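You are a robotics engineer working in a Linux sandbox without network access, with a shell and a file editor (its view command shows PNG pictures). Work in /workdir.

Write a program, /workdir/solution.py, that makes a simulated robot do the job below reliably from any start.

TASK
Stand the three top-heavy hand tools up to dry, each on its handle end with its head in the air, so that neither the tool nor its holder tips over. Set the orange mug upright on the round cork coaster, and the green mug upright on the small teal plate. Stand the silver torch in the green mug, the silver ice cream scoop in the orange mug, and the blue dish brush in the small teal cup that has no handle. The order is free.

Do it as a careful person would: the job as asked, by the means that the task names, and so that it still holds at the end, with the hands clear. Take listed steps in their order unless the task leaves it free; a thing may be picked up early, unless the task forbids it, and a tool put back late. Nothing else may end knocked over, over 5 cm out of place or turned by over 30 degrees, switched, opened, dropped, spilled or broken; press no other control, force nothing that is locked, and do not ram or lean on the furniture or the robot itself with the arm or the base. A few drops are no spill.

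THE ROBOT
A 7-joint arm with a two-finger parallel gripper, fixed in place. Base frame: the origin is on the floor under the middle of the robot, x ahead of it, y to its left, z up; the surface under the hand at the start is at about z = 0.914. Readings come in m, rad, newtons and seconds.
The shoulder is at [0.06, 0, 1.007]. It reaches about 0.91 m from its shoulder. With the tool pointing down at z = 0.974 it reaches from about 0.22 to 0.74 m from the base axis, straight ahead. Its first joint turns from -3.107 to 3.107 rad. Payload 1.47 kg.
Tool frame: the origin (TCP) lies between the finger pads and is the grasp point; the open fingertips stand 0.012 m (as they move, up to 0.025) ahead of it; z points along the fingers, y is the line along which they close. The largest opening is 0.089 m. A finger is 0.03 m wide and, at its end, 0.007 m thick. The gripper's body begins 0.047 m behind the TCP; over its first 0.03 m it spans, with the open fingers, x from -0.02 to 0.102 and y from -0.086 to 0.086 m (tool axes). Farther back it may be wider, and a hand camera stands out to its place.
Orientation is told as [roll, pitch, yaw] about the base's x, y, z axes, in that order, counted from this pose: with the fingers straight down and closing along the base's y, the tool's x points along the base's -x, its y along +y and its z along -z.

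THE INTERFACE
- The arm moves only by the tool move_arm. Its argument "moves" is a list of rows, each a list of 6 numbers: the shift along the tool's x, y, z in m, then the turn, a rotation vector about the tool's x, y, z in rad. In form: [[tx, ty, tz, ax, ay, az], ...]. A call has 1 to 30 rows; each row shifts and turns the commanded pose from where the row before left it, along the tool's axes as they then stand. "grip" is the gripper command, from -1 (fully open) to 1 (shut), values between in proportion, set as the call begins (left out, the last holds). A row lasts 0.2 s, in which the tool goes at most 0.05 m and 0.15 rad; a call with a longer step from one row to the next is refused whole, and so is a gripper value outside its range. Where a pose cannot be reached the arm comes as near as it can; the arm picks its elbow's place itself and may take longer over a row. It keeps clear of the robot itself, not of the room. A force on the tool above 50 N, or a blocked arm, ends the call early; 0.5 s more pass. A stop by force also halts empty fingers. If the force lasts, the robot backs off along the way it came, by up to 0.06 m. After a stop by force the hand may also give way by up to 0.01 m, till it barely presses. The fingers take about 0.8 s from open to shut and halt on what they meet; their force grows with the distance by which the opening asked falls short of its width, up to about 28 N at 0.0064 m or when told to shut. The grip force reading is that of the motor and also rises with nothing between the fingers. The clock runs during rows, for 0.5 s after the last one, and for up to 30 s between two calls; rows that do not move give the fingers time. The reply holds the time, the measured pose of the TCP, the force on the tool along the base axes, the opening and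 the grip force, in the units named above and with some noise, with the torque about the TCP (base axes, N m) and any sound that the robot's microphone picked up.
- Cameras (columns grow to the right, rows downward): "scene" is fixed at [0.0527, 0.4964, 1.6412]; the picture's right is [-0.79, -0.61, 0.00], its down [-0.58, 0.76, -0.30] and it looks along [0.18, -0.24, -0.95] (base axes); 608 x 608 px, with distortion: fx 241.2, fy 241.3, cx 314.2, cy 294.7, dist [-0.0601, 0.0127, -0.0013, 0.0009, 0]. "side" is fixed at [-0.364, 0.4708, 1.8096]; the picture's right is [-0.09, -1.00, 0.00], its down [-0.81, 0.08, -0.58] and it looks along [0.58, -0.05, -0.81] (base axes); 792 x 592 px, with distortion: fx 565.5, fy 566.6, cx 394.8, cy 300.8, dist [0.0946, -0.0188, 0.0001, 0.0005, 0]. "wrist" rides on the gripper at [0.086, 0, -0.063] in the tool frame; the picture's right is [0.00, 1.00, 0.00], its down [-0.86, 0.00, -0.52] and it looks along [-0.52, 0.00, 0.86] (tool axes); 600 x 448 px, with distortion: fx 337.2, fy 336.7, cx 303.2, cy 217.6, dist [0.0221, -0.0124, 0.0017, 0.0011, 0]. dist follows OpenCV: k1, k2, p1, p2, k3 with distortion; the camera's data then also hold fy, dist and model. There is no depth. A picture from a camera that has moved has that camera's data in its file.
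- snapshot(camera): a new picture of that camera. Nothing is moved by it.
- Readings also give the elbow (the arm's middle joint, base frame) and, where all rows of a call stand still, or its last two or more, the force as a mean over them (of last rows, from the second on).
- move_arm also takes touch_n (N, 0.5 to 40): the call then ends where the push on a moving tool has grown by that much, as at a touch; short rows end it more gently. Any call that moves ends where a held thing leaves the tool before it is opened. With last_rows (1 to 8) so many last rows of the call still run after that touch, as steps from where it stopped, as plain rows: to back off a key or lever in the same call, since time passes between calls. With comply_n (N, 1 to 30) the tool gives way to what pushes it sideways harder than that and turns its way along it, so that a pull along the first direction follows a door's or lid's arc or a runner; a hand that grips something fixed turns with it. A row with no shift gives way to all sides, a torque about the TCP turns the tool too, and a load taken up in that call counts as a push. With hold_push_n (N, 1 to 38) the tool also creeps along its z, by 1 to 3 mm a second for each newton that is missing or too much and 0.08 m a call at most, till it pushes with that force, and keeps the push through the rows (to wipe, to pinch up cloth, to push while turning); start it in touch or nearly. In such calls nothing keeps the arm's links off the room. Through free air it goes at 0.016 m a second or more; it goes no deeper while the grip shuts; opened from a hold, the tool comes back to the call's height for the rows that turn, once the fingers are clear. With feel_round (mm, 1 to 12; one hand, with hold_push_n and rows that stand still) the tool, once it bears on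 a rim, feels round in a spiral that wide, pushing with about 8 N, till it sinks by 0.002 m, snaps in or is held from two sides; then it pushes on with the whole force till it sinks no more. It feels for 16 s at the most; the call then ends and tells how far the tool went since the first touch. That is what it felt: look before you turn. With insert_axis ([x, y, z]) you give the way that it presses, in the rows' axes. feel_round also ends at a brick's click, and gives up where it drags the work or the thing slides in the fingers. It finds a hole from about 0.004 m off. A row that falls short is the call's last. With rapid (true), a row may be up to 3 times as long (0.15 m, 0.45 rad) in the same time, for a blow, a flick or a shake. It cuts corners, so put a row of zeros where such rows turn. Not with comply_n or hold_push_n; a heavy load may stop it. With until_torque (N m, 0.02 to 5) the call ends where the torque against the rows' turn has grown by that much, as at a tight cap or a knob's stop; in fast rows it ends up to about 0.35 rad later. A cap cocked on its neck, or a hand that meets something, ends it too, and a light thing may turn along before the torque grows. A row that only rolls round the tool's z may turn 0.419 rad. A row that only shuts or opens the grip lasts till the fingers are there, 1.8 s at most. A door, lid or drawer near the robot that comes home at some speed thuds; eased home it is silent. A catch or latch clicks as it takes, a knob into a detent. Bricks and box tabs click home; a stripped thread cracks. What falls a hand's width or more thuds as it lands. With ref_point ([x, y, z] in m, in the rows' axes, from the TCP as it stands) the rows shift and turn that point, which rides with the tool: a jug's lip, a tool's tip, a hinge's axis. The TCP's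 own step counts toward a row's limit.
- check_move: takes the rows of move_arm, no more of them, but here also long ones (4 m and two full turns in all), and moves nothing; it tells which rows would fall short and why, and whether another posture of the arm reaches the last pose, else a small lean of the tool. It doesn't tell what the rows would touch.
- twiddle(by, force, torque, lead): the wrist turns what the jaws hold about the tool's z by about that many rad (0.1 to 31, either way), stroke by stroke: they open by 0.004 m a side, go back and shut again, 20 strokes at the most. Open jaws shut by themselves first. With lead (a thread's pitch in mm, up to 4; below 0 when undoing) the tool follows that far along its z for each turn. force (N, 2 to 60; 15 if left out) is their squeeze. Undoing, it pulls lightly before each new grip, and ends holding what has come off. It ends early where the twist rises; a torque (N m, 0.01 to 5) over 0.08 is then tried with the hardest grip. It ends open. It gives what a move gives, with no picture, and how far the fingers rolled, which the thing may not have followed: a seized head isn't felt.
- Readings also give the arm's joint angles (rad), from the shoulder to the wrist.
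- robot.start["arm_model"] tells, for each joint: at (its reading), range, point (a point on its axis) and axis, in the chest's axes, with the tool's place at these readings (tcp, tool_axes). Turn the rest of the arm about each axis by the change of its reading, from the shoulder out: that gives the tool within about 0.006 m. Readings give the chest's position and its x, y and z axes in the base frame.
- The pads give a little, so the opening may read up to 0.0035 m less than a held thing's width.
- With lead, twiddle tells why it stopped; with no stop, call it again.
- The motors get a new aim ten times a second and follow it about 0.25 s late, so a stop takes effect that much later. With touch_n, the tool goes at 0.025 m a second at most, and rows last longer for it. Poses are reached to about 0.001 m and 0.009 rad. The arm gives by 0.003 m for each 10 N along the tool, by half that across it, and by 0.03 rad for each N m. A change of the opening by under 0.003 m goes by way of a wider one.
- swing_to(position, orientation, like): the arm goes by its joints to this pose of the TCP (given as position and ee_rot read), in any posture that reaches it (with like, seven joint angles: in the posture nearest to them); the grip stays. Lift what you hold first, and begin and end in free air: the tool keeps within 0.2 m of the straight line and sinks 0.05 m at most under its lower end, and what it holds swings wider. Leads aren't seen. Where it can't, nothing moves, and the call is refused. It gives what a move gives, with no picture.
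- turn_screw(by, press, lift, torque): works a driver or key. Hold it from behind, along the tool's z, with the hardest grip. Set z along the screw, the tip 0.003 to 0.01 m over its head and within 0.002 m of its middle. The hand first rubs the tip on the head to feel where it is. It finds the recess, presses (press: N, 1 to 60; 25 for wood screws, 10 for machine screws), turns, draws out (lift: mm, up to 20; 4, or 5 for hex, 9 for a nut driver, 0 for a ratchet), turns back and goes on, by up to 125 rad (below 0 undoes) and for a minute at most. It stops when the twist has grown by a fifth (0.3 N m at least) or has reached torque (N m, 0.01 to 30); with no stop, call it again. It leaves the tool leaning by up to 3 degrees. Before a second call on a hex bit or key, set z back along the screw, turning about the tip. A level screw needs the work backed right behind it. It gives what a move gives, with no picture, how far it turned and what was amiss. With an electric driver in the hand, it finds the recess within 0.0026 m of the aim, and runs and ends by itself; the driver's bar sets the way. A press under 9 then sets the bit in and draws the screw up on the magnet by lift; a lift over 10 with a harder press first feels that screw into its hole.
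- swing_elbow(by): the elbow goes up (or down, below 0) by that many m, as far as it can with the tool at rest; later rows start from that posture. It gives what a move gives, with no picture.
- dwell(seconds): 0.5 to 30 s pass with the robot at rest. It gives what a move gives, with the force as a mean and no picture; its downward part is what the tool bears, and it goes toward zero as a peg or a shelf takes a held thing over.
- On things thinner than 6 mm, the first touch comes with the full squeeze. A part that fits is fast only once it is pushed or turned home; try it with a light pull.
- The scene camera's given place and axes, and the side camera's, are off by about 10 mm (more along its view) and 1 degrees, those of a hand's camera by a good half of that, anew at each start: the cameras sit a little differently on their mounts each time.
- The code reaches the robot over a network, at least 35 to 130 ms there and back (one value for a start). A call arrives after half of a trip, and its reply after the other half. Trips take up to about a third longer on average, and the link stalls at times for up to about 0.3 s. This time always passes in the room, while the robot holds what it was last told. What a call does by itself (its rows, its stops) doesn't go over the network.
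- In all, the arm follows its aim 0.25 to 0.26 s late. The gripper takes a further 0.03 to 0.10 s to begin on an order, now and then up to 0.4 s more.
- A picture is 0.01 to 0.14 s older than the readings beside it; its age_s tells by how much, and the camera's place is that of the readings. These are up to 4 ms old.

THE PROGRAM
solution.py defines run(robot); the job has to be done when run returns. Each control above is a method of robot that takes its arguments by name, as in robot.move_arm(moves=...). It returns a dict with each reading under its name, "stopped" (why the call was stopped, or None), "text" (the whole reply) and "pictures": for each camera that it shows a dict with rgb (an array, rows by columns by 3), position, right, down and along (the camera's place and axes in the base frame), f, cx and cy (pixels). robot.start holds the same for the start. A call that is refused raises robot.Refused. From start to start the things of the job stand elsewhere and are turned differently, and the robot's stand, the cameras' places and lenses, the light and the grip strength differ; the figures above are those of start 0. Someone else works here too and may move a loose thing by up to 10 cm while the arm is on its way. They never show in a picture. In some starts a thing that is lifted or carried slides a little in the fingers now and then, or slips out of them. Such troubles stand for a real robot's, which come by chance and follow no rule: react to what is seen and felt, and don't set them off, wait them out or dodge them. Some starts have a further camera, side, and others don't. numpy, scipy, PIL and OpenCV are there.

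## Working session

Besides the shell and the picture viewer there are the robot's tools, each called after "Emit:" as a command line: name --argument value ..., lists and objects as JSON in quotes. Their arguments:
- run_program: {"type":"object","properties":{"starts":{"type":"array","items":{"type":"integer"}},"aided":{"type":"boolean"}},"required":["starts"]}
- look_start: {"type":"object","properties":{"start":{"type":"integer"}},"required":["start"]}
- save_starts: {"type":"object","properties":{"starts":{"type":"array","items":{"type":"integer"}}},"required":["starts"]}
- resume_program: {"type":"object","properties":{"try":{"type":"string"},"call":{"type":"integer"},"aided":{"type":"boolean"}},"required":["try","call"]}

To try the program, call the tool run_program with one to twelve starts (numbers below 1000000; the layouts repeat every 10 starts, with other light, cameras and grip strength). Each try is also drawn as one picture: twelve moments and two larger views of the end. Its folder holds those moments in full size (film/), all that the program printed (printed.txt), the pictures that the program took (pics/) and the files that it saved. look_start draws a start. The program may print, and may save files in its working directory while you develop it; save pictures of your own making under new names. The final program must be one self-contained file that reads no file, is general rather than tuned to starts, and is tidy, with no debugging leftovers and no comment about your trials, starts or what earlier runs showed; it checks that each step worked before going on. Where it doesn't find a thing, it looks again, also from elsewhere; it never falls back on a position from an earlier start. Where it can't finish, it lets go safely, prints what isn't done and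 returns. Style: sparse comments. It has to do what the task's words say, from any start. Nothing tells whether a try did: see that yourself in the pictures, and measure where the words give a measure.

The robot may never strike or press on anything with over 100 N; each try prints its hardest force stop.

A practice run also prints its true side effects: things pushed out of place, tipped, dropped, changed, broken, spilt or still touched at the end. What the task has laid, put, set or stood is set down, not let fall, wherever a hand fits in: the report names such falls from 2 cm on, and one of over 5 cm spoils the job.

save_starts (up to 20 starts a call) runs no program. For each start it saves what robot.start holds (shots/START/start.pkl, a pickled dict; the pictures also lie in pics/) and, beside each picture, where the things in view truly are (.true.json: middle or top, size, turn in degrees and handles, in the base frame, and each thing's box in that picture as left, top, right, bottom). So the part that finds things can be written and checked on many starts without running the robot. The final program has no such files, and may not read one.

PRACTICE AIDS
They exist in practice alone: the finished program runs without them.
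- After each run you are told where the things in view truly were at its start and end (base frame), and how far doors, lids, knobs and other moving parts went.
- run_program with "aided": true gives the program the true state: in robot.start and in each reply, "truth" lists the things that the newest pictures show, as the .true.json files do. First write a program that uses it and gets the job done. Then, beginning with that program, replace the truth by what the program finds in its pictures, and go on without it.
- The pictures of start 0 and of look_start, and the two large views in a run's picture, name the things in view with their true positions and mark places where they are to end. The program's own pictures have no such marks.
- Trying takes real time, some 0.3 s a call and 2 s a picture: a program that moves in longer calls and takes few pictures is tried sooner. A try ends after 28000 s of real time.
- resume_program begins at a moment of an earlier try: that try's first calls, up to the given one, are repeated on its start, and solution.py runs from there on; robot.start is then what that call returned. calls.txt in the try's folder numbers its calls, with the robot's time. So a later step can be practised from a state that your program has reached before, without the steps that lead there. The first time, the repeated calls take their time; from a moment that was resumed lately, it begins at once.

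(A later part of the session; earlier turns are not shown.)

Emit:
run_program --starts '[50,51,52,53,55,56,58,59]' --aided true

```text
start 50: the program ran to its end; ended at 470 s after 244 calls; force stops 0; side effects: none; picture: runs/015_start50/film.png
truly, at the start (base frame, m): mug middle [0.502, 0.313, 0.962], turned -113.0 degrees; cork coaster middle [0.286, 0.632, 0.917], turned -132.0 degrees; mug middle [0.563, 0.617, 0.962], turned 105.0 degrees; side plate middle [0.014, 0.713, 0.926], turned -44.0 degrees; torch middle [0.168, 0.451, 0.936], turned -45.0 degrees; mug top [0.568, 0.599, 0.92], turned 105.0 degrees; dish brush middle [0.363, 0.201, 0.928], turned -123.0 degrees; brush cup top [0.68, 0.29, 0.918], turned -20.0 degrees; ice cream scoop middle [0.083, 0.569, 0.927], turned -140.0 degrees; mug top [0.51, 0.33, 0.92], turned -113.0 degrees
truly, at the end (base frame, m): mug middle [0.291, 0.613, 0.968], turned -80.0 degrees; cork coaster middle [0.286, 0.631, 0.917], turned -132.0 degrees; mug middle [-0.002, 0.72, 0.967], turned 153.0 degrees; side plate middle [0.014, 0.713, 0.926], turned -44.0 degrees; torch middle [0.017, 0.726, 1.006], turned 95.0 degrees; mug top [0.015, 0.712, 0.925], turned 153.0 degrees; dish brush middle [0.702, 0.297, 0.997], turned 22.0 degrees; brush cup top [0.68, 0.291, 0.918], turned -22.0 degrees; ice cream scoop middle [0.296, 0.655, 1.007], turned 70.0 degrees; mug top [0.288, 0.632, 0.927], turned -80.0 degrees; brush cup middle [0.68, 0.291, 0.952], turned -22.0 degrees; hand soap bottle middle [0.901, 0.428, 0.992], turned -20.0 degrees
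truly, parts that move: pod drawer slides from 0 (shut) to 220 (open) mm: 0 at the start, 0 to 0 on the way, 0 at the end; milk frother on button slides from 0 (shut) to 2 (open) mm: -0 at the start, -0 to -0 on the way, -0 at the end; frother whisk turns from 0 (shut) to 360 (open) degrees: -0 at the start, -0 to -0 on the way, -0 at the end; left tip-out tray turns from 0 (shut) to 40 (open) degrees: -0 at the start, -0 to -0 on the way, -0 at the end; hand soap pump slides from 0 (shut) to 13 (open) mm: -0 at the start, -0 to -0 on the way, -0 at the end; faucet spout turns from -35 (shut) to 75 (open) degrees: 0 at the start, 0 to 0 on the way, 0 at the end; coffee maker brew button slides from 0 (shut) to 2 (open) mm: -0 at the start, -0 to -0 on the way, -0 at the end; cup size dial turns from 0 (shut) to 120 (open) degrees: 0 at the start, 0 to 0 on the way, 0 at the end
Trouble: injected drop
Trouble: injected drop
Trouble: the torch slipped out
Trouble: the ice cream scoop slipped out

start 51: the program ran to its end; ended at 678 s after 355 calls; force stops 0; side effects: none; picture: runs/015_start51/film.png
truly, at the start (base frame, m): mug middle [0.317, 0.397, 0.962], turned 154.0 degrees; cork coaster middle [0.296, 0.581, 0.917], turned 144.0 degrees; mug middle [0.581, 0.467, 0.962], turned 60.0 degrees; side plate middle [0.092, 0.714, 0.926], turned -45.0 degrees; torch middle [0.12, 0.445, 0.936], turned -45.0 degrees; mug top [0.572, 0.45, 0.92], turned 60.0 degrees; dish brush middle [0.47, 0.423, 0.928], turned 138.0 degrees; brush cup top [0.675, 0.295, 0.918], turned -154.0 degrees; ice cream scoop middle [0.098, 0.532, 0.927], turned -45.0 degrees; mug top [0.334, 0.389, 0.92], turned 154.0 degrees
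truly, at the end (base frame, m): mug middle [0.278, 0.592, 0.968], turned 152.0 degrees; cork coaster middle [0.296, 0.58, 0.917], turned 144.0 degrees; mug middle [0.082, 0.73, 0.967], turned 121.0 degrees; side plate middle [0.092, 0.714, 0.926], turned -45.0 degrees; torch middle [0.216, 0.511, 0.936], turned 79.0 degrees; mug top [0.091, 0.714, 0.925], turned 121.0 degrees; dish brush middle [0.696, 0.307, 0.995], turned 31.0 degrees; brush cup top [0.675, 0.295, 0.918], turned -154.0 degrees; ice cream scoop middle [0.301, 0.607, 1.007], turned 70.0 degrees; mug top [0.294, 0.583, 0.927], turned 152.0 degrees; brush cup middle [0.675, 0.295, 0.952], turned -154.0 degrees; hand soap pump middle [0.852, 0.418, 1.092], slid to -0.0 (shut 0.0, open 0.013); hand soap bottle middle [0.853, 0.422, 0.992], turned -20.0 degrees
truly, parts that move: hand soap pump slides from 0 (shut) to 13 (open) mm: -0 at the start, -0 to -0 on the way, -0 at the end; frother whisk turns from 0 (shut) to 360 (open) degrees: -0 at the start, -0 to -0 on the way, -0 at the end; clean or dirty sign turns from 0 (shut) to 180 (open) degrees: 0 at the start, 0 to 0 on the way, 0 at the end; milk frother on button slides from 0 (shut) to 2 (open) mm: -0 at the start, -0 to -0 on the way, -0 at the end; faucet spout turns from -35 (shut) to 75 (open) degrees: 0 at the start, 0 to 0 on the way, 0 at the end
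Trouble: injected drop
Trouble: the dish brush slipped out
Trouble: the torch slipped out
Trouble: the torch is not where it seemed
Trouble: the torch is not where it seemed
Trouble: the torch is not where it seemed
Trouble: the torch is not where it seemed
Trouble: the torch is not where it seemed
Trouble: the torch is not where it seemed
Not done: the torch is not at its place, the green mug.

start 52: the program ran to its end; ended at 463 s after 226 calls; force stops 0; side effects: none; picture: runs/015_start52/film.png
truly, at the start (base frame, m): mug middle [0.545, 0.073, 0.962], turned -52.0 degrees; cork coaster middle [0.525, 0.224, 0.917], turned -95.0 degrees; mug middle [0.716, 0.093, 0.962], turned 0.0 degrees; side plate middle [0.458, 0.566, 0.926], turned 149.0 degrees; torch middle [0.363, 0.2, 0.936], turned -90.0 degrees; mug top [0.697, 0.093, 0.92], turned 0.0 degrees; dish brush middle [0.387, -0.133, 0.928], turned 77.0 degrees; brush cup top [0.658, -0.264, 0.918], turned 63.0 degrees; ice cream scoop middle [0.451, 0.331, 0.927], turned -175.0 degrees
truly, at the end (base frame, m): mug middle [0.532, 0.205, 0.968], turned -64.0 degrees; cork coaster middle [0.525, 0.223, 0.917], turned -95.0 degrees; mug middle [0.47, 0.581, 0.967], turned 55.0 degrees; side plate middle [0.458, 0.566, 0.926], turned 149.0 degrees; torch middle [0.465, 0.579, 1.009], turned 55.0 degrees; mug top [0.459, 0.565, 0.925], turned 55.0 degrees; dish brush middle [0.675, -0.28, 0.996], turned -27.0 degrees; brush cup top [0.658, -0.264, 0.918], turned 63.0 degrees; ice cream scoop middle [0.545, 0.233, 1.007], turned 27.0 degrees; mug top [0.524, 0.222, 0.927], turned -64.0 degrees; brush cup middle [0.658, -0.264, 0.952], turned 63.0 degrees; hand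 soap pump middle [0.861, -0.337, 1.092], slid to -0.0 (shut 0.0, open 0.013); hand soap bottle middle [0.865, -0.335, 0.992], turned -65.0 degrees
truly, parts that move: milk frother on button slides from 0 (shut) to 2 (open) mm: -0 at the start, -0 to -0 on the way, -0 at the end; hand soap pump slides from 0 (shut) to 13 (open) mm: -0 at the start, -0 to -0 on the way, -0 at the end; frother whisk turns from 0 (shut) to 360 (open) degrees: -0 at the start, -0 to -0 on the way, -0 at the end; clean or dirty sign turns from 0 (shut) to 180 (open) degrees: 0 at the start, 0 to 0 on the way, 0 at the end; coffee maker brew button slides from 0 (shut) to 2 (open) mm: -0 at the start, -0 to -0 on the way, -0 at the end; pod drawer slides from 0 (shut) to 220 (open) mm: 0 at the start, 0 to 0 on the way, 0 at the end; cup size dial turns from 0 (shut) to 120 (open) degrees: 0 at the start, 0 to 0 on the way, 0 at the end; coffee maker power button slides from 0 (shut) to 2 (open) mm: -0 at the start, -0 to -0 on the way, -0 at the end
Trouble: injected drop
Trouble: injected drop
Trouble: the dish brush slipped out

start 53: the program ran to its end; ended at 506 s after 251 calls; force stops 0; side effects: none; picture: runs/015_start53/film.png
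truly, at the start (base frame, m): mug middle [0.338, 0.383, 0.962], turned -134.0 degrees; cork coaster middle [0.305, 0.533, 0.917], turned -39.0 degrees; mug middle [0.587, 0.587, 0.962], turned -171.0 degrees; side plate middle [0.148, 0.658, 0.926], turned -45.0 degrees; torch middle [0.235, 0.252, 0.936], turned -41.0 degrees; mug top [0.605, 0.59, 0.92], turned -171.0 degrees; dish brush middle [0.515, 0.1, 0.928], turned 159.0 degrees; brush cup top [0.61, 0.216, 0.918], turned -24.0 degrees; ice cream scoop middle [0.154, 0.475, 0.927], turned -45.0 degrees
truly, at the end (base frame, m): mug middle [0.291, 0.528, 0.968], turned -156.0 degrees; cork coaster middle [0.306, 0.533, 0.917], turned -40.0 degrees; mug middle [0.133, 0.643, 0.967], turned -130.0 degrees; side plate middle [0.148, 0.658, 0.926], turned -45.0 degrees; torch middle [0.139, 0.673, 1.006], turned 80.0 degrees; mug top [0.145, 0.657, 0.925], turned -130.0 degrees; dish brush middle [0.632, 0.221, 0.997], turned 17.0 degrees; brush cup top [0.61, 0.216, 0.918], turned -24.0 degrees; ice cream scoop middle [0.292, 0.554, 1.007], turned 132.0 degrees; mug top [0.308, 0.536, 0.927], turned -156.0 degrees; brush cup middle [0.61, 0.216, 0.952], turned -24.0 degrees; hand soap pump middle [0.908, 0.363, 1.092], slid to -0.0 (shut 0.0, open 0.013)
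truly, parts that move: hand soap pump slides from 0 (shut) to 13 (open) mm: -0 at the start, -0 to -0 on the way, -0 at the end; frother whisk turns from 0 (shut) to 360 (open) degrees: -0 at the start, -0 to -0 on the way, -0 at the end; clean or dirty sign turns from 0 (shut) to 180 (open) degrees: 0 at the start, 0 to 0 on the way, 0 at the end; milk frother on button slides from 0 (shut) to 2 (open) mm: -0 at the start, -0 to -0 on the way, -0 at the end; left tip-out tray turns from 0 (shut) to 40 (open) degrees: -0 at the start, -0 to -0 on the way, -0 at the end; faucet spout turns from -35 (shut) to 75 (open) degrees: 0 at the start, 0 to 0 on the way, 0 at the end
Trouble: injected drop
While making the hand free: the green mug slipped out
Trouble: the orange mug slipped out
Trouble: the torch slipped out
Trouble: the ice cream scoop slipped out

start 55: the program ran to its end; ended at 809 s after 315 calls; force stops 0; side effects: mug tipped; mug was dropped, not set down; mug was let fall 10 cm into its place; picture: runs/015_start55/film.png
truly, at the start (base frame, m): mug middle [0.356, 0.446, 0.962], turned 112.0 degrees; cork coaster middle [0.399, 0.668, 0.917], turned -39.0 degrees; mug middle [0.521, 0.39, 0.962], turned -46.0 degrees; side plate middle [0.127, 0.706, 0.926], turned -45.0 degrees; torch middle [0.155, 0.438, 0.936], turned -45.0 degrees; mug top [0.508, 0.403, 0.92], turned -46.0 degrees; dish brush middle [0.439, 0.235, 0.928], turned 44.0 degrees; brush cup top [0.577, 0.229, 0.918], turned -26.0 degrees; ice cream scoop middle [0.132, 0.524, 0.927], turned -45.0 degrees; brush cup middle [0.577, 0.229, 0.952], turned -26.0 degrees
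truly, at the end (base frame, m): mug middle [0.396, 0.685, 0.968], turned 101.0 degrees; cork coaster middle [0.399, 0.668, 0.917], turned -39.0 degrees; mug middle [0.145, 0.564, 0.971], turned -161.0 degrees; side plate middle [0.124, 0.71, 0.926], turned -46.0 degrees; torch middle [0.154, 0.437, 0.936], turned -44.0 degrees; mug top [0.164, 0.527, 0.953], turned -161.0 degrees; dish brush middle [0.598, 0.236, 0.997], turned 23.0 degrees; brush cup top [0.577, 0.229, 0.918], turned -26.0 degrees; ice cream scoop middle [0.115, 0.524, 0.927], turned -44.0 degrees; mug top [0.4, 0.667, 0.927], turned 101.0 degrees; brush cup middle [0.577, 0.229, 0.952], turned -26.0 degrees; hand soap pump middle [0.887, 0.411, 1.092], slid to -0.0 (shut 0.0, open 0.013)
truly, parts that move: hand soap pump slides from 0 (shut) to 13 (open) mm: -0 at the start, -0 to -0 on the way, -0 at the end; left tip-out tray turns from 0 (shut) to 40 (open) degrees: -0 at the start, -0 to -0 on the way, -0 at the end; clean or dirty sign turns from 0 (shut) to 180 (open) degrees: 0 at the start, 0 to 0 on the way, 0 at the end
Trouble: the orange mug slipped out
Trouble: the green mug slipped out
Trouble: the green mug is not to be seen
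Trouble: the green mug is not to be seen
Trouble: the fingers met something on their way to the ice cream scoop
Trouble: the fingers met something on their way to the ice cream scoop
Trouble: the fingers met something on their way to the ice cream scoop
Trouble: the ice cream scoop is not where it seemed
Trouble: the ice cream scoop is not where it seemed
Trouble: the ice cream scoop is not where it seemed
Trouble: the ice cream scoop is not where it seemed
Not done: the green mug is not at its place, the teal plate.
Not done: the ice cream scoop is not at its place, the orange mug.
Not done: the torch is not at its place, the green mug.

start 56: the program ran to its end; ended at 593 s after 337 calls; force stops 0; side effects: mug tipped; picture: runs/015_start56/film.png
truly, at the start (base frame, m): mug middle [0.39, 0.371, 0.962], turned 100.0 degrees; cork coaster middle [0.347, 0.575, 0.917], turned -134.0 degrees; mug middle [0.608, 0.474, 0.962], turned 158.0 degrees; side plate middle [0.106, 0.699, 0.926], turned -45.0 degrees; torch middle [0.126, 0.367, 0.936], turned 124.0 degrees; mug top [0.625, 0.467, 0.92], turned 158.0 degrees; dish brush middle [0.472, 0.195, 0.928], turned -71.0 degrees; brush cup top [0.505, 0.545, 0.918], turned -46.0 degrees; ice cream scoop middle [0.112, 0.517, 0.927], turned -45.0 degrees; mug top [0.394, 0.353, 0.92], turned 100.0 degrees; brush cup middle [0.505, 0.545, 0.952], turned -46.0 degrees
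truly, at the end (base frame, m): mug middle [0.335, 0.587, 0.968], turned 127.0 degrees; cork coaster middle [0.347, 0.575, 0.917], turned -134.0 degrees; mug middle [0.743, 0.565, 0.945], turned 87.0 degrees; side plate middle [0.106, 0.699, 0.926], turned -45.0 degrees; torch middle [0.126, 0.367, 0.936], turned 124.0 degrees; mug top [0.7, 0.55, 0.953], turned 87.0 degrees; dish brush middle [0.473, 0.178, 0.928], turned 23.0 degrees; ice cream scoop middle [0.353, 0.596, 1.007], turned 79.0 degrees; mug top [0.346, 0.572, 0.927], turned 127.0 degrees; stacking cup middle [0.5, 0.749, 1.202], turned -97.0 degrees; stacking cup middle [0.501, 0.748, 1.14], turned -94.0 degrees; brush cup middle [0.495, 0.562, 0.952], turned -40.0 degrees; stacking cup middle [0.5, 0.749, 1.079], turned -97.0 degrees; stacking cup middle [0.499, 0.749, 1.018], turned -101.0 degrees; milk frother on button middle [0.402, 0.897, 1.135], slid to -0.0 (shut 0.0, open 0.002); cup rack middle [0.502, 0.764, 1.078], turned -95.0 degrees
truly, parts that move: hand soap pump slides from 0 (shut) to 13 (open) mm: -0 at the start, -0 to -0 on the way, -0 at the end; milk frother on button slides from 0 (shut) to 2 (open) mm: -0 at the start, -0 to -0 on the way, -0 at the end
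Trouble: the green mug slipped out
Trouble: the green mug is not to be seen
Trouble: the green mug is not to be seen
Trouble: the fingers missed the orange mug
Trouble: injected drop
Trouble: the dish brush needs another hold
Trouble: the dish brush needs another hold
Trouble: the dish brush needs another hold
Trouble: the dish brush needs another hold
Trouble: the dish brush needs another hold
Trouble: the dish brush needs another hold
Trouble: the dish brush needs another hold
Trouble: the ice cream scoop slipped out
Not done: the green mug is not at its place, the teal plate.
Not done: the dish brush is not at its place, the teal cup.
Not done: the torch is not at its place, the green mug.

start 58: the program ran to its end; ended at 926 s after 432 calls; force stops 0; side effects: none; picture: runs/015_start58/film.png
truly, at the start (base frame, m): mug middle [0.466, 0.395, 0.962], turned -56.0 degrees; cork coaster middle [0.409, 0.547, 0.917], turned 167.0 degrees; mug middle [0.662, 0.497, 0.962], turned -56.0 degrees; side plate middle [-0.006, 0.655, 0.926], turned 130.0 degrees; torch middle [0.153, 0.376, 0.936], turned -21.0 degrees; mug top [0.652, 0.512, 0.92], turned -56.0 degrees; dish brush middle [0.482, 0.117, 0.928], turned -4.0 degrees; brush cup top [0.356, 0.34, 0.918], turned 98.0 degrees; ice cream scoop middle [0.14, 0.568, 0.927], turned 35.0 degrees; mug top [0.456, 0.411, 0.92], turned -56.0 degrees; brush cup middle [0.356, 0.34, 0.952], turned 98.0 degrees
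truly, at the end (base frame, m): mug middle [0.418, 0.534, 0.968], turned -48.0 degrees; cork coaster middle [0.409, 0.547, 0.917], turned 167.0 degrees; mug middle [0.009, 0.657, 0.967], turned -1.0 degrees; side plate middle [-0.006, 0.655, 0.926], turned 130.0 degrees; torch middle [0.176, 0.629, 0.945], turned 146.0 degrees; mug top [-0.009, 0.658, 0.925], turned -1.0 degrees; dish brush middle [0.369, 0.357, 0.997], turned 50.0 degrees; brush cup top [0.356, 0.34, 0.918], turned 98.0 degrees; ice cream scoop middle [0.14, 0.569, 0.927], turned 34.0 degrees; mug top [0.406, 0.548, 0.927], turned -48.0 degrees; brush cup middle [0.356, 0.34, 0.952], turned 98.0 degrees
truly, parts that move: milk frother on button slides from 0 (shut) to 2 (open) mm: -0 at the start, -0 to -0 on the way, -0 at the end; pod drawer slides from 0 (shut) to 220 (open) mm: 0 at the start, 0 to 0 on the way, 0 at the end
Trouble: the green mug slipped out
Trouble: the fingers missed the orange mug
Trouble: injected drop
Trouble: the torch slipped out
Trouble: the torch is not where it seemed
Trouble: the torch is not where it seemed
Trouble: the torch is not where it seemed
Trouble: the torch is not where it seemed
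Trouble: the torch is not where it seemed
Trouble: the torch is not where it seemed
Trouble: the ice cream scoop is not where it seemed
Trouble: the ice cream scoop is not where it seemed
Trouble: the ice cream scoop is not where it seemed
Trouble: the ice cream scoop is not where it seemed
Trouble: the ice cream scoop is not where it seemed
Trouble: the ice cream scoop is not where it seemed
Trouble: the ice cream scoop is not where it seemed
Not done: the ice cream scoop is not at its place, the orange mug.
Not done: the torch is not at its place, the green mug.

start 59: the program ran to its end; ended at 707 s after 374 calls; force stops 0; side effects: none; picture: runs/015_start59/film.png
truly, at the start (base frame, m): mug middle [0.557, 0.101, 0.962], turned 74.0 degrees; cork coaster middle [0.684, 0.048, 0.917], turned 106.0 degrees; mug middle [0.85, -0.046, 0.962], turned -6.0 degrees; side plate middle [0.474, 0.548, 0.926], turned -82.0 degrees; torch middle [0.4, 0.236, 0.936], turned -90.0 degrees; mug top [0.831, -0.044, 0.92], turned -6.0 degrees; dish brush middle [0.411, -0.078, 0.928], turned -169.0 degrees; brush cup top [0.586, -0.264, 0.918], turned -134.0 degrees; ice cream scoop middle [0.445, 0.312, 0.927], turned -90.0 degrees
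truly, at the end (base frame, m): mug middle [0.69, 0.064, 0.968], turned 70.0 degrees; cork coaster middle [0.684, 0.048, 0.917], turned 106.0 degrees; mug middle [0.486, 0.561, 0.967], turned 54.0 degrees; side plate middle [0.474, 0.548, 0.926], turned -82.0 degrees; torch middle [0.467, 0.184, 0.931], turned -148.0 degrees; mug top [0.474, 0.546, 0.925], turned 54.0 degrees; dish brush middle [0.608, -0.273, 0.996], turned -22.0 degrees; brush cup top [0.587, -0.265, 0.918], turned -134.0 degrees; ice cream scoop middle [0.708, 0.047, 1.008], turned 3.0 degrees; mug top [0.684, 0.047, 0.927], turned 70.0 degrees; brush cup middle [0.587, -0.265, 0.952], turned -134.0 degrees; hand soap pump middle [0.898, -0.301, 1.092], slid to -0.0 (shut 0.0, open 0.013)
truly, parts that move: cup size dial turns from 0 (shut) to 120 (open) degrees: 0 at the start, 0 to 0 on the way, 0 at the end; hand soap pump slides from 0 (shut) to 13 (open) mm: -0 at the start, -0 to -0 on the way, -0 at the end; frother whisk turns from 0 (shut) to 360 (open) degrees: -0 at the start, -0 to -0 on the way, -0 at the end; pod drawer slides from 0 (shut) to 220 (open) mm: 0 at the start, 0 to 0 on the way, 0 at the end; left tip-out tray turns from 0 (shut) to 40 (open) degrees: -0 at the start, -0 to -0 on the way, -0 at the end
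Trouble: injected drop
Trouble: the torch slipped out
Trouble: the torch is not where it seemed
Trouble: the torch is not where it seemed
Trouble: the torch is not where it seemed
Trouble: the torch is not where it seemed
Trouble: the torch is not where it seemed
Trouble: the torch is not where it seemed
Trouble: the ice cream scoop needs another hold
Trouble: the ice cream scoop slipped out
Not done: the torch is not at its place, the green mug.
```

```bash
cd /workdir; python ana.py 015 | grep -v "row 1$" | grep -v "TROUBLE the .* slipped\|injected" | cut -c1-150 | awk '/NOT SEEN/{n++; if(n>25) next} 1'
```

```text
== runs/015_start50
  64 pick held torch err(hand) [1. 3. 2.] tilt 72 0 w 0.0437
  65 deliver>seek held torch err(hand) [2. 3. 2.] tilt 83 75 w 0.0437
  66 deliver held torch err(hand) [1. 3. 3.] tilt 84 76 w 0.0437
   DROP green mug 4 [0.5179, 0.595, 1.035] 0.7
   DROP orange mug 4 [0.4531, 0.4182, 1.0362] 0.7
   DROP torch 2 [0.1454, 0.5297, 1.1053] 0.9
   DROP ice cream scoop 3 [0.2171, 0.4312, 1.0178] 0.63
   touch ['23', '1', '31', '0', ' -2', 'c -1', '2'] min elbow 1.207 pics 75 clock 470.1 ['END cpu 90'] min in_hand 0.55
   end orang 2/0, green 2/0, dish  23/58, ice c 25/54, torch 15/79
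== runs/015_start51
  43 recover MOVED orange [0.001 0.008 0.   ] yaw -15.0 tilt 0 since 42
   DROP green mug 14 [0.3687, 0.6396, 1.0371] 0.7
   DROP dish brush 24 [0.4796, 0.3548, 1.0478] 0.7
   DROP torch 29 [0.2207, 0.5037, 1.0778] 0.78
   NOT SEEN torch 0.38
   NOT SEEN torch 0.00
   NOT SEEN torch 0.00
   NOT SEEN torch 0.46
   NOT SEEN torch 0.00
   NOT SEEN torch 0.48
   NOT SEEN torch 0.00
   TROUBLE the torch is not where it seemed transfer>pick>approach
   NOT SEEN torch 0.00
   NOT SEEN torch 0.49
   NOT SEEN torch 0.00
   NOT SEEN torch 0.00
   NOT SEEN torch 0.00
   TROUBLE the torch is not where it seemed transfer>pick>approach
   NOT SEEN torch 0.40
   NOT SEEN torch 0.00
   NOT SEEN torch 0.39
   NOT SEEN torch 0.00
   NOT SEEN torch 0.47
   NOT SEEN torch 0.00
   NOT SEEN torch 0.39
   NOT SEEN torch 0.00
   NOT SEEN torch 0.34
   TROUBLE the torch is not where it seemed transfer>pick>approach
   NOT SEEN torch 0.43
   NOT SEEN torch 0.00
   NOT SEEN torch 0.44
   NOT SEEN torch 0.00
   TROUBLE the torch is not where it seemed transfer>pick>approach
   TROUBLE the torch is not where it seemed transfer>pick>approach
   TROUBLE the torch is not where it seemed transfer>pick>approach
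   touch ['24', '1', '0', ' -2', 'c -0'] min elbow 1.2423 pics 135 clock 677.5 ['END cpu 141'] min in_hand 0.53
   end orang 3/0, green 0/0, dish  24/115, ice c 25/54, torch 238/0 BAD
== runs/015_start52
   DROP green mug 8 [0.6653, 0.2771, 1.034] 0.7
   DROP orange mug 7 [0.5082, 0.2517, 1.0449] 0.69
   DROP dish brush 2 [0.5136, -0.111, 1.0884] 0.93
   touch ['31', '1', '31', '0', ' -2', 'c -1', '2'] min elbow 1.2333 pics 72 clock 462.6 ['END cpu 96'] min in_hand 0.56
   end orang 2/0, green 1/0, dish  23/92, ice c 24/54, torch 15/68
== runs/015_start53
  20 pick held orange err(hand) [ 2. 64.  1.] tilt 4 1 w 0.0098
  21 recover MOVED ice cr [-0.022 -0.011  0.   ] yaw -13.0 tilt 1 since 20
  25 pick held orange err(hand) [5. 0. 2.] tilt 9 0 w 0.0109
  26 deliver>seek held orange err(hand) [5. 1. 2.] tilt 9 0 w 0.0109
  47 recover MOVED ice cr [-0.001 -0.002  0.   ] yaw 0.0 tilt 8 since 46
  51 transfer>pick MOVED torch [0.005 0.    0.   ] yaw 2.0 tilt 65 since 50
  52 pick held torch err(hand) [ 4. -4. -2.] tilt 65 7 w 0.0429
  52 transfer>pick MOVED ice cr [-0.002 -0.001  0.   ] yaw 0.0 tilt 1 since 51
  53 deliver>seek held torch err(hand) [ 3. -5. -2.] tilt 81 75 w 0.0429
  54 deliver held torch err(hand) [10. -6. -4.] tilt 81 77 w 0.0429
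   DROP green mug 8 [0.4095, 0.6177, 1.0347] 0.7
   DROP orange mug 8 [0.2521, 0.4814, 1.0537] 0.4
   DROP torch 28 [0.2089, 0.4656, 1.0651] 0.68
   DROP ice cream scoop 18 [0.1241, 0.478, 0.9803] 0.18
   touch ['0', '-0', '1', ' -2', '-9', 'c -0'] min elbow 1.0798 pics 77 clock 505.5 ['END cpu 97'] min in_hand 0.54
   end orang 3/0, green 3/0, dish  23/58, ice c 24/54, torch 17/79
== runs/015_start55
  17 recover MOVED orange [-0.167  0.021  0.01 ] yaw -258.0 tilt 89 since 16
  17 recover MOVED ice cr [-0.011  0.005  0.   ] yaw -4.0 tilt 13 since 16
  44 pick held orange err(hand) [ -59. -161.  -18.] tilt 89 0 w 0.0134
  45 deliver>seek held orange err(hand) [ -82. -107.  -29.] tilt 89 1 w 0.0134
  58 recover MOVED ice cr [-0.001 -0.001  0.   ] yaw 0.0 tilt 7 since 57
  64 recover MOVED green  [-0.009 -0.004  0.   ] yaw -2.0 tilt 89 since 63
  64 recover MOVED ice cr [-0.005 -0.004  0.   ] yaw 5.0 tilt 7 since 63
   DROP orange mug 5 [0.3657, 0.4845, 1.0345] 0.7
   DROP green mug 14 [0.2536, 0.4563, 1.1255] 0.7
   TROUBLE the green mug is not to be seen find
   TROUBLE the green mug is not to be seen find
   TROUBLE the fingers met something on their way to the ice cream scoop transfer>pick
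   TROUBLE the fingers met something on their way to the ice cream scoop transfer>pick
   TROUBLE the fingers met something on their way to the ice cream scoop transfer>pick
   TROUBLE the ice cream scoop is not where it seemed transfer>pick>approach
   TROUBLE the ice cream scoop is not where it seemed transfer>pick>approach
   TROUBLE the ice cream scoop is not where it seemed transfer>pick>approach
   TROUBLE the ice cream scoop is not where it seemed transfer>pick>approach
   touch ['-0', ' 1'] min elbow 1.2368 pics 109 clock 808.6 ['END cpu 136'] min in_hand 0.59
   end orang 2/0, green 145/89 BAD, dish  22/58, ice c 318/7 BAD, torch 133/0 BAD
== runs/015_start56
  10 recover MOVED teal c [-0.01   0.017  0.   ] yaw 6.0 tilt 0 since 9
  37 recover MOVED orange [0.099 0.012 0.   ] yaw 1.0 tilt 0 since 36
   DROP green mug 9 [0.5296, 0.4883, 1.1085] 0.7
   TROUBLE the green mug is not to be seen find
   TROUBLE the green mug is not to be seen find
   TROUBLE the fingers missed the orange mug transfer>pick
   DROP orange mug 5 [0.4023, 0.3511, 1.0357] 0.71
   TROUBLE the dish brush needs another hold transfer>deliver>landing
   TROUBLE the dish brush needs another hold transfer>deliver>landing
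   TROUBLE the dish brush needs another hold transfer>deliver>landing
   TROUBLE the dish brush needs another hold transfer>deliver>landing
   TROUBLE the dish brush needs another hold transfer>deliver>landing
   TROUBLE the dish brush needs another hold transfer>deliver>landing
   TROUBLE the dish brush needs another hold transfer>deliver>landing
   DROP ice cream scoop 20 [0.2487, 0.4636, 1.0087] 0.3
   touch ['23', '0', ' -0', ' -0', ' -0', ' 0', ' -0', ' 0', ' -0', 'c -1'] min elbow 1.1638 pics 109 clock 593.0 ['END cpu 115'] min in_hand 0.62
   end orang 3/0, green 654/89 BAD, dish  385/0 BAD, ice c 25/53, torch 642/0 BAD
== runs/015_start58
  14 pick held green  err(hand) [ 1. -1.  2.] tilt 5 0 w 0.0108
  15 deliver>seek held green  err(hand) [ 2. -1.  2.] tilt 5 0 w 0.0108
  20 recover MOVED orange [ 0.017 -0.088  0.   ] yaw -2.0 tilt 0 since 19
  45 recover MOVED ice cr [0.    0.001 0.   ] yaw -1.0 tilt 8 since 44
   DROP green mug 15 [0.3186, 0.5461, 1.0518] 0.7
   TROUBLE the fingers missed the orange mug transfer>pick
   DROP orange mug 5 [0.4371, 0.4495, 1.0413] 0.7
   DROP torch 28 [0.1434, 0.5059, 1.12] 1.04
   TROUBLE the torch is not where it seemed transfer>pick>approach
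   TROUBLE the torch is not where it seemed transfer>pick>approach
   TROUBLE the torch is not where it seemed transfer>pick>approach
   TROUBLE the torch is not where it seemed transfer>pick>approach
   TROUBLE the torch is not where it seemed transfer>pick>approach
   TROUBLE the torch is not where it seemed transfer>pick>approach
   TROUBLE the ice cream scoop is not where it seemed transfer>pick>approach
   TROUBLE the ice cream scoop is not where it seemed transfer>pick>approach
   TROUBLE the ice cream scoop is not where it seemed transfer>pick>approach
   TROUBLE the ice cream scoop is not where it seemed transfer>pick>approach
   TROUBLE the ice cream scoop is not where it seemed transfer>pick>approach
   TROUBLE the ice cream scoop is not where it seemed transfer>pick>approach
   TROUBLE the ice cream scoop is not where it seemed transfer>pick>approach
   touch ['2', '35', '0', ' -4'] min elbow 1.1686 pics 153 clock 925.4 ['END cpu 256'] min in_hand 0.57
   end orang 4/0, green 4/0, dish  21/58, ice c 266/8 BAD, torch 188/108 BAD
== runs/015_start59
  37 recover MOVED ice cr [-0.001  0.     0.   ] yaw 0.0 tilt 8 since 36
  107 transfer>pick MOVED torch [-0.006  0.003  0.005] yaw -13.0 tilt 56 since 106
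  107 pick held ice cr err(hand) [ 5.  1. 13.] tilt 19 177 w 0.0267
  108 recover>park>set_down>let_go MOVED torch [ 0.052 -0.081 -0.021] yaw -153.0 tilt 108 since 107
  115 pick held ice cr err(hand) [ 1. -0. -1.] tilt 16 2 w 0.019
   DROP green mug 12 [0.6754, 0.2549, 1.0346] 0.7
   DROP torch 25 [0.4399, 0.2833, 1.0303] 0.53
   TROUBLE the torch is not where it seemed transfer>pick>approach
   TROUBLE the torch is not where it seemed transfer>pick>approach
   TROUBLE the torch is not where it seemed transfer>pick>approach
   TROUBLE the torch is not where it seemed transfer>pick>approach
   TROUBLE the torch is not where it seemed transfer>pick>approach
   TROUBLE the torch is not where it seemed transfer>pick>approach
   TROUBLE the ice cream scoop needs another hold transfer>deliver>landing
   DROP ice cream scoop 8 [0.5143, 0.0719, 0.9799] 0.08
   touch ['33', '1', '-0', ' -2', 'c 33', 'c -2'] min elbow 1.2181 pics 131 clock 706.7 ['END cpu 166'] min in_hand 0.58
   end orang 2/0, green 2/0, dish  22/57, ice c 24/54, torch 362/108 BAD
```

```bash
cd /workdir; for r in 51 58 59; do awk '/DROP torch/{f=1} f' runs/015_start$r/log.txt | grep -E " pic |spot|NOT SEEN" | sed 's/transfer>//' | head -14 | cut -c1-90; echo; done
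```

```text
133 pic 43 recover
135 pic 44 find>seek
   NOT SEEN torch 0.38
137 pic 45 find>seek
   spot torch 0.73 [0.216 0.516 0.936] [79.  0.  0.]
139 pic 46 find>seek
   spot ice cream scoop 0.87 [0.094 0.535 0.929] [-46.   2.  -0.]
143 pic 47 pick>approach
   spot ice cream scoop 1.00 [0.095 0.535 0.929] [-46.   2.  -0.]
147 pic 48 pick
149 pic 49 pick
153 pic 50 deliver>seek
   spot orange mug 0.81 [0.293 0.583 0.921] [150.   0.   0.]
155 pic 51 deliver

140 pic 45 recover
142 pic 46 find>seek
   spot torch 1.00 [0.168 0.629 0.948] [141. -12.   0.]
144 pic 47 find>seek
   spot torch 1.00 [0.168 0.63  0.948] [142. -12.   0.]
147 pic 48 pick>approach
   NOT SEEN torch 0.03
150 pic 49 pick>approach>find>seek
   spot torch 1.00 [0.168 0.63  0.948] [142. -12.   0.]
153 pic 50 pick>approach
   NOT SEEN torch 0.17
156 pic 51 pick>approach>find>seek
   spot torch 1.00 [0.168 0.63  0.948] [142. -12.   0.]
159 pic 52 pick>approach

117 pic 37 recover
119 pic 38 find>seek
   NOT SEEN torch 0.49
121 pic 39 find>seek
   spot torch 1.00 [0.431 0.262 0.936] [14.  0.  0.]
123 pic 40 find>seek
   spot torch 0.76 [0.423 0.263 0.936] [17.  0.  0.]
126 pic 41 pick>approach
   NOT SEEN torch 0.11
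128 pic 42 pick>approach>find>seek
   spot torch 0.81 [0.423 0.263 0.936] [18.  0.  0.]
131 pic 43 pick>approach
   NOT SEEN torch 0.00
133 pic 44 pick>approach>find>seek
```

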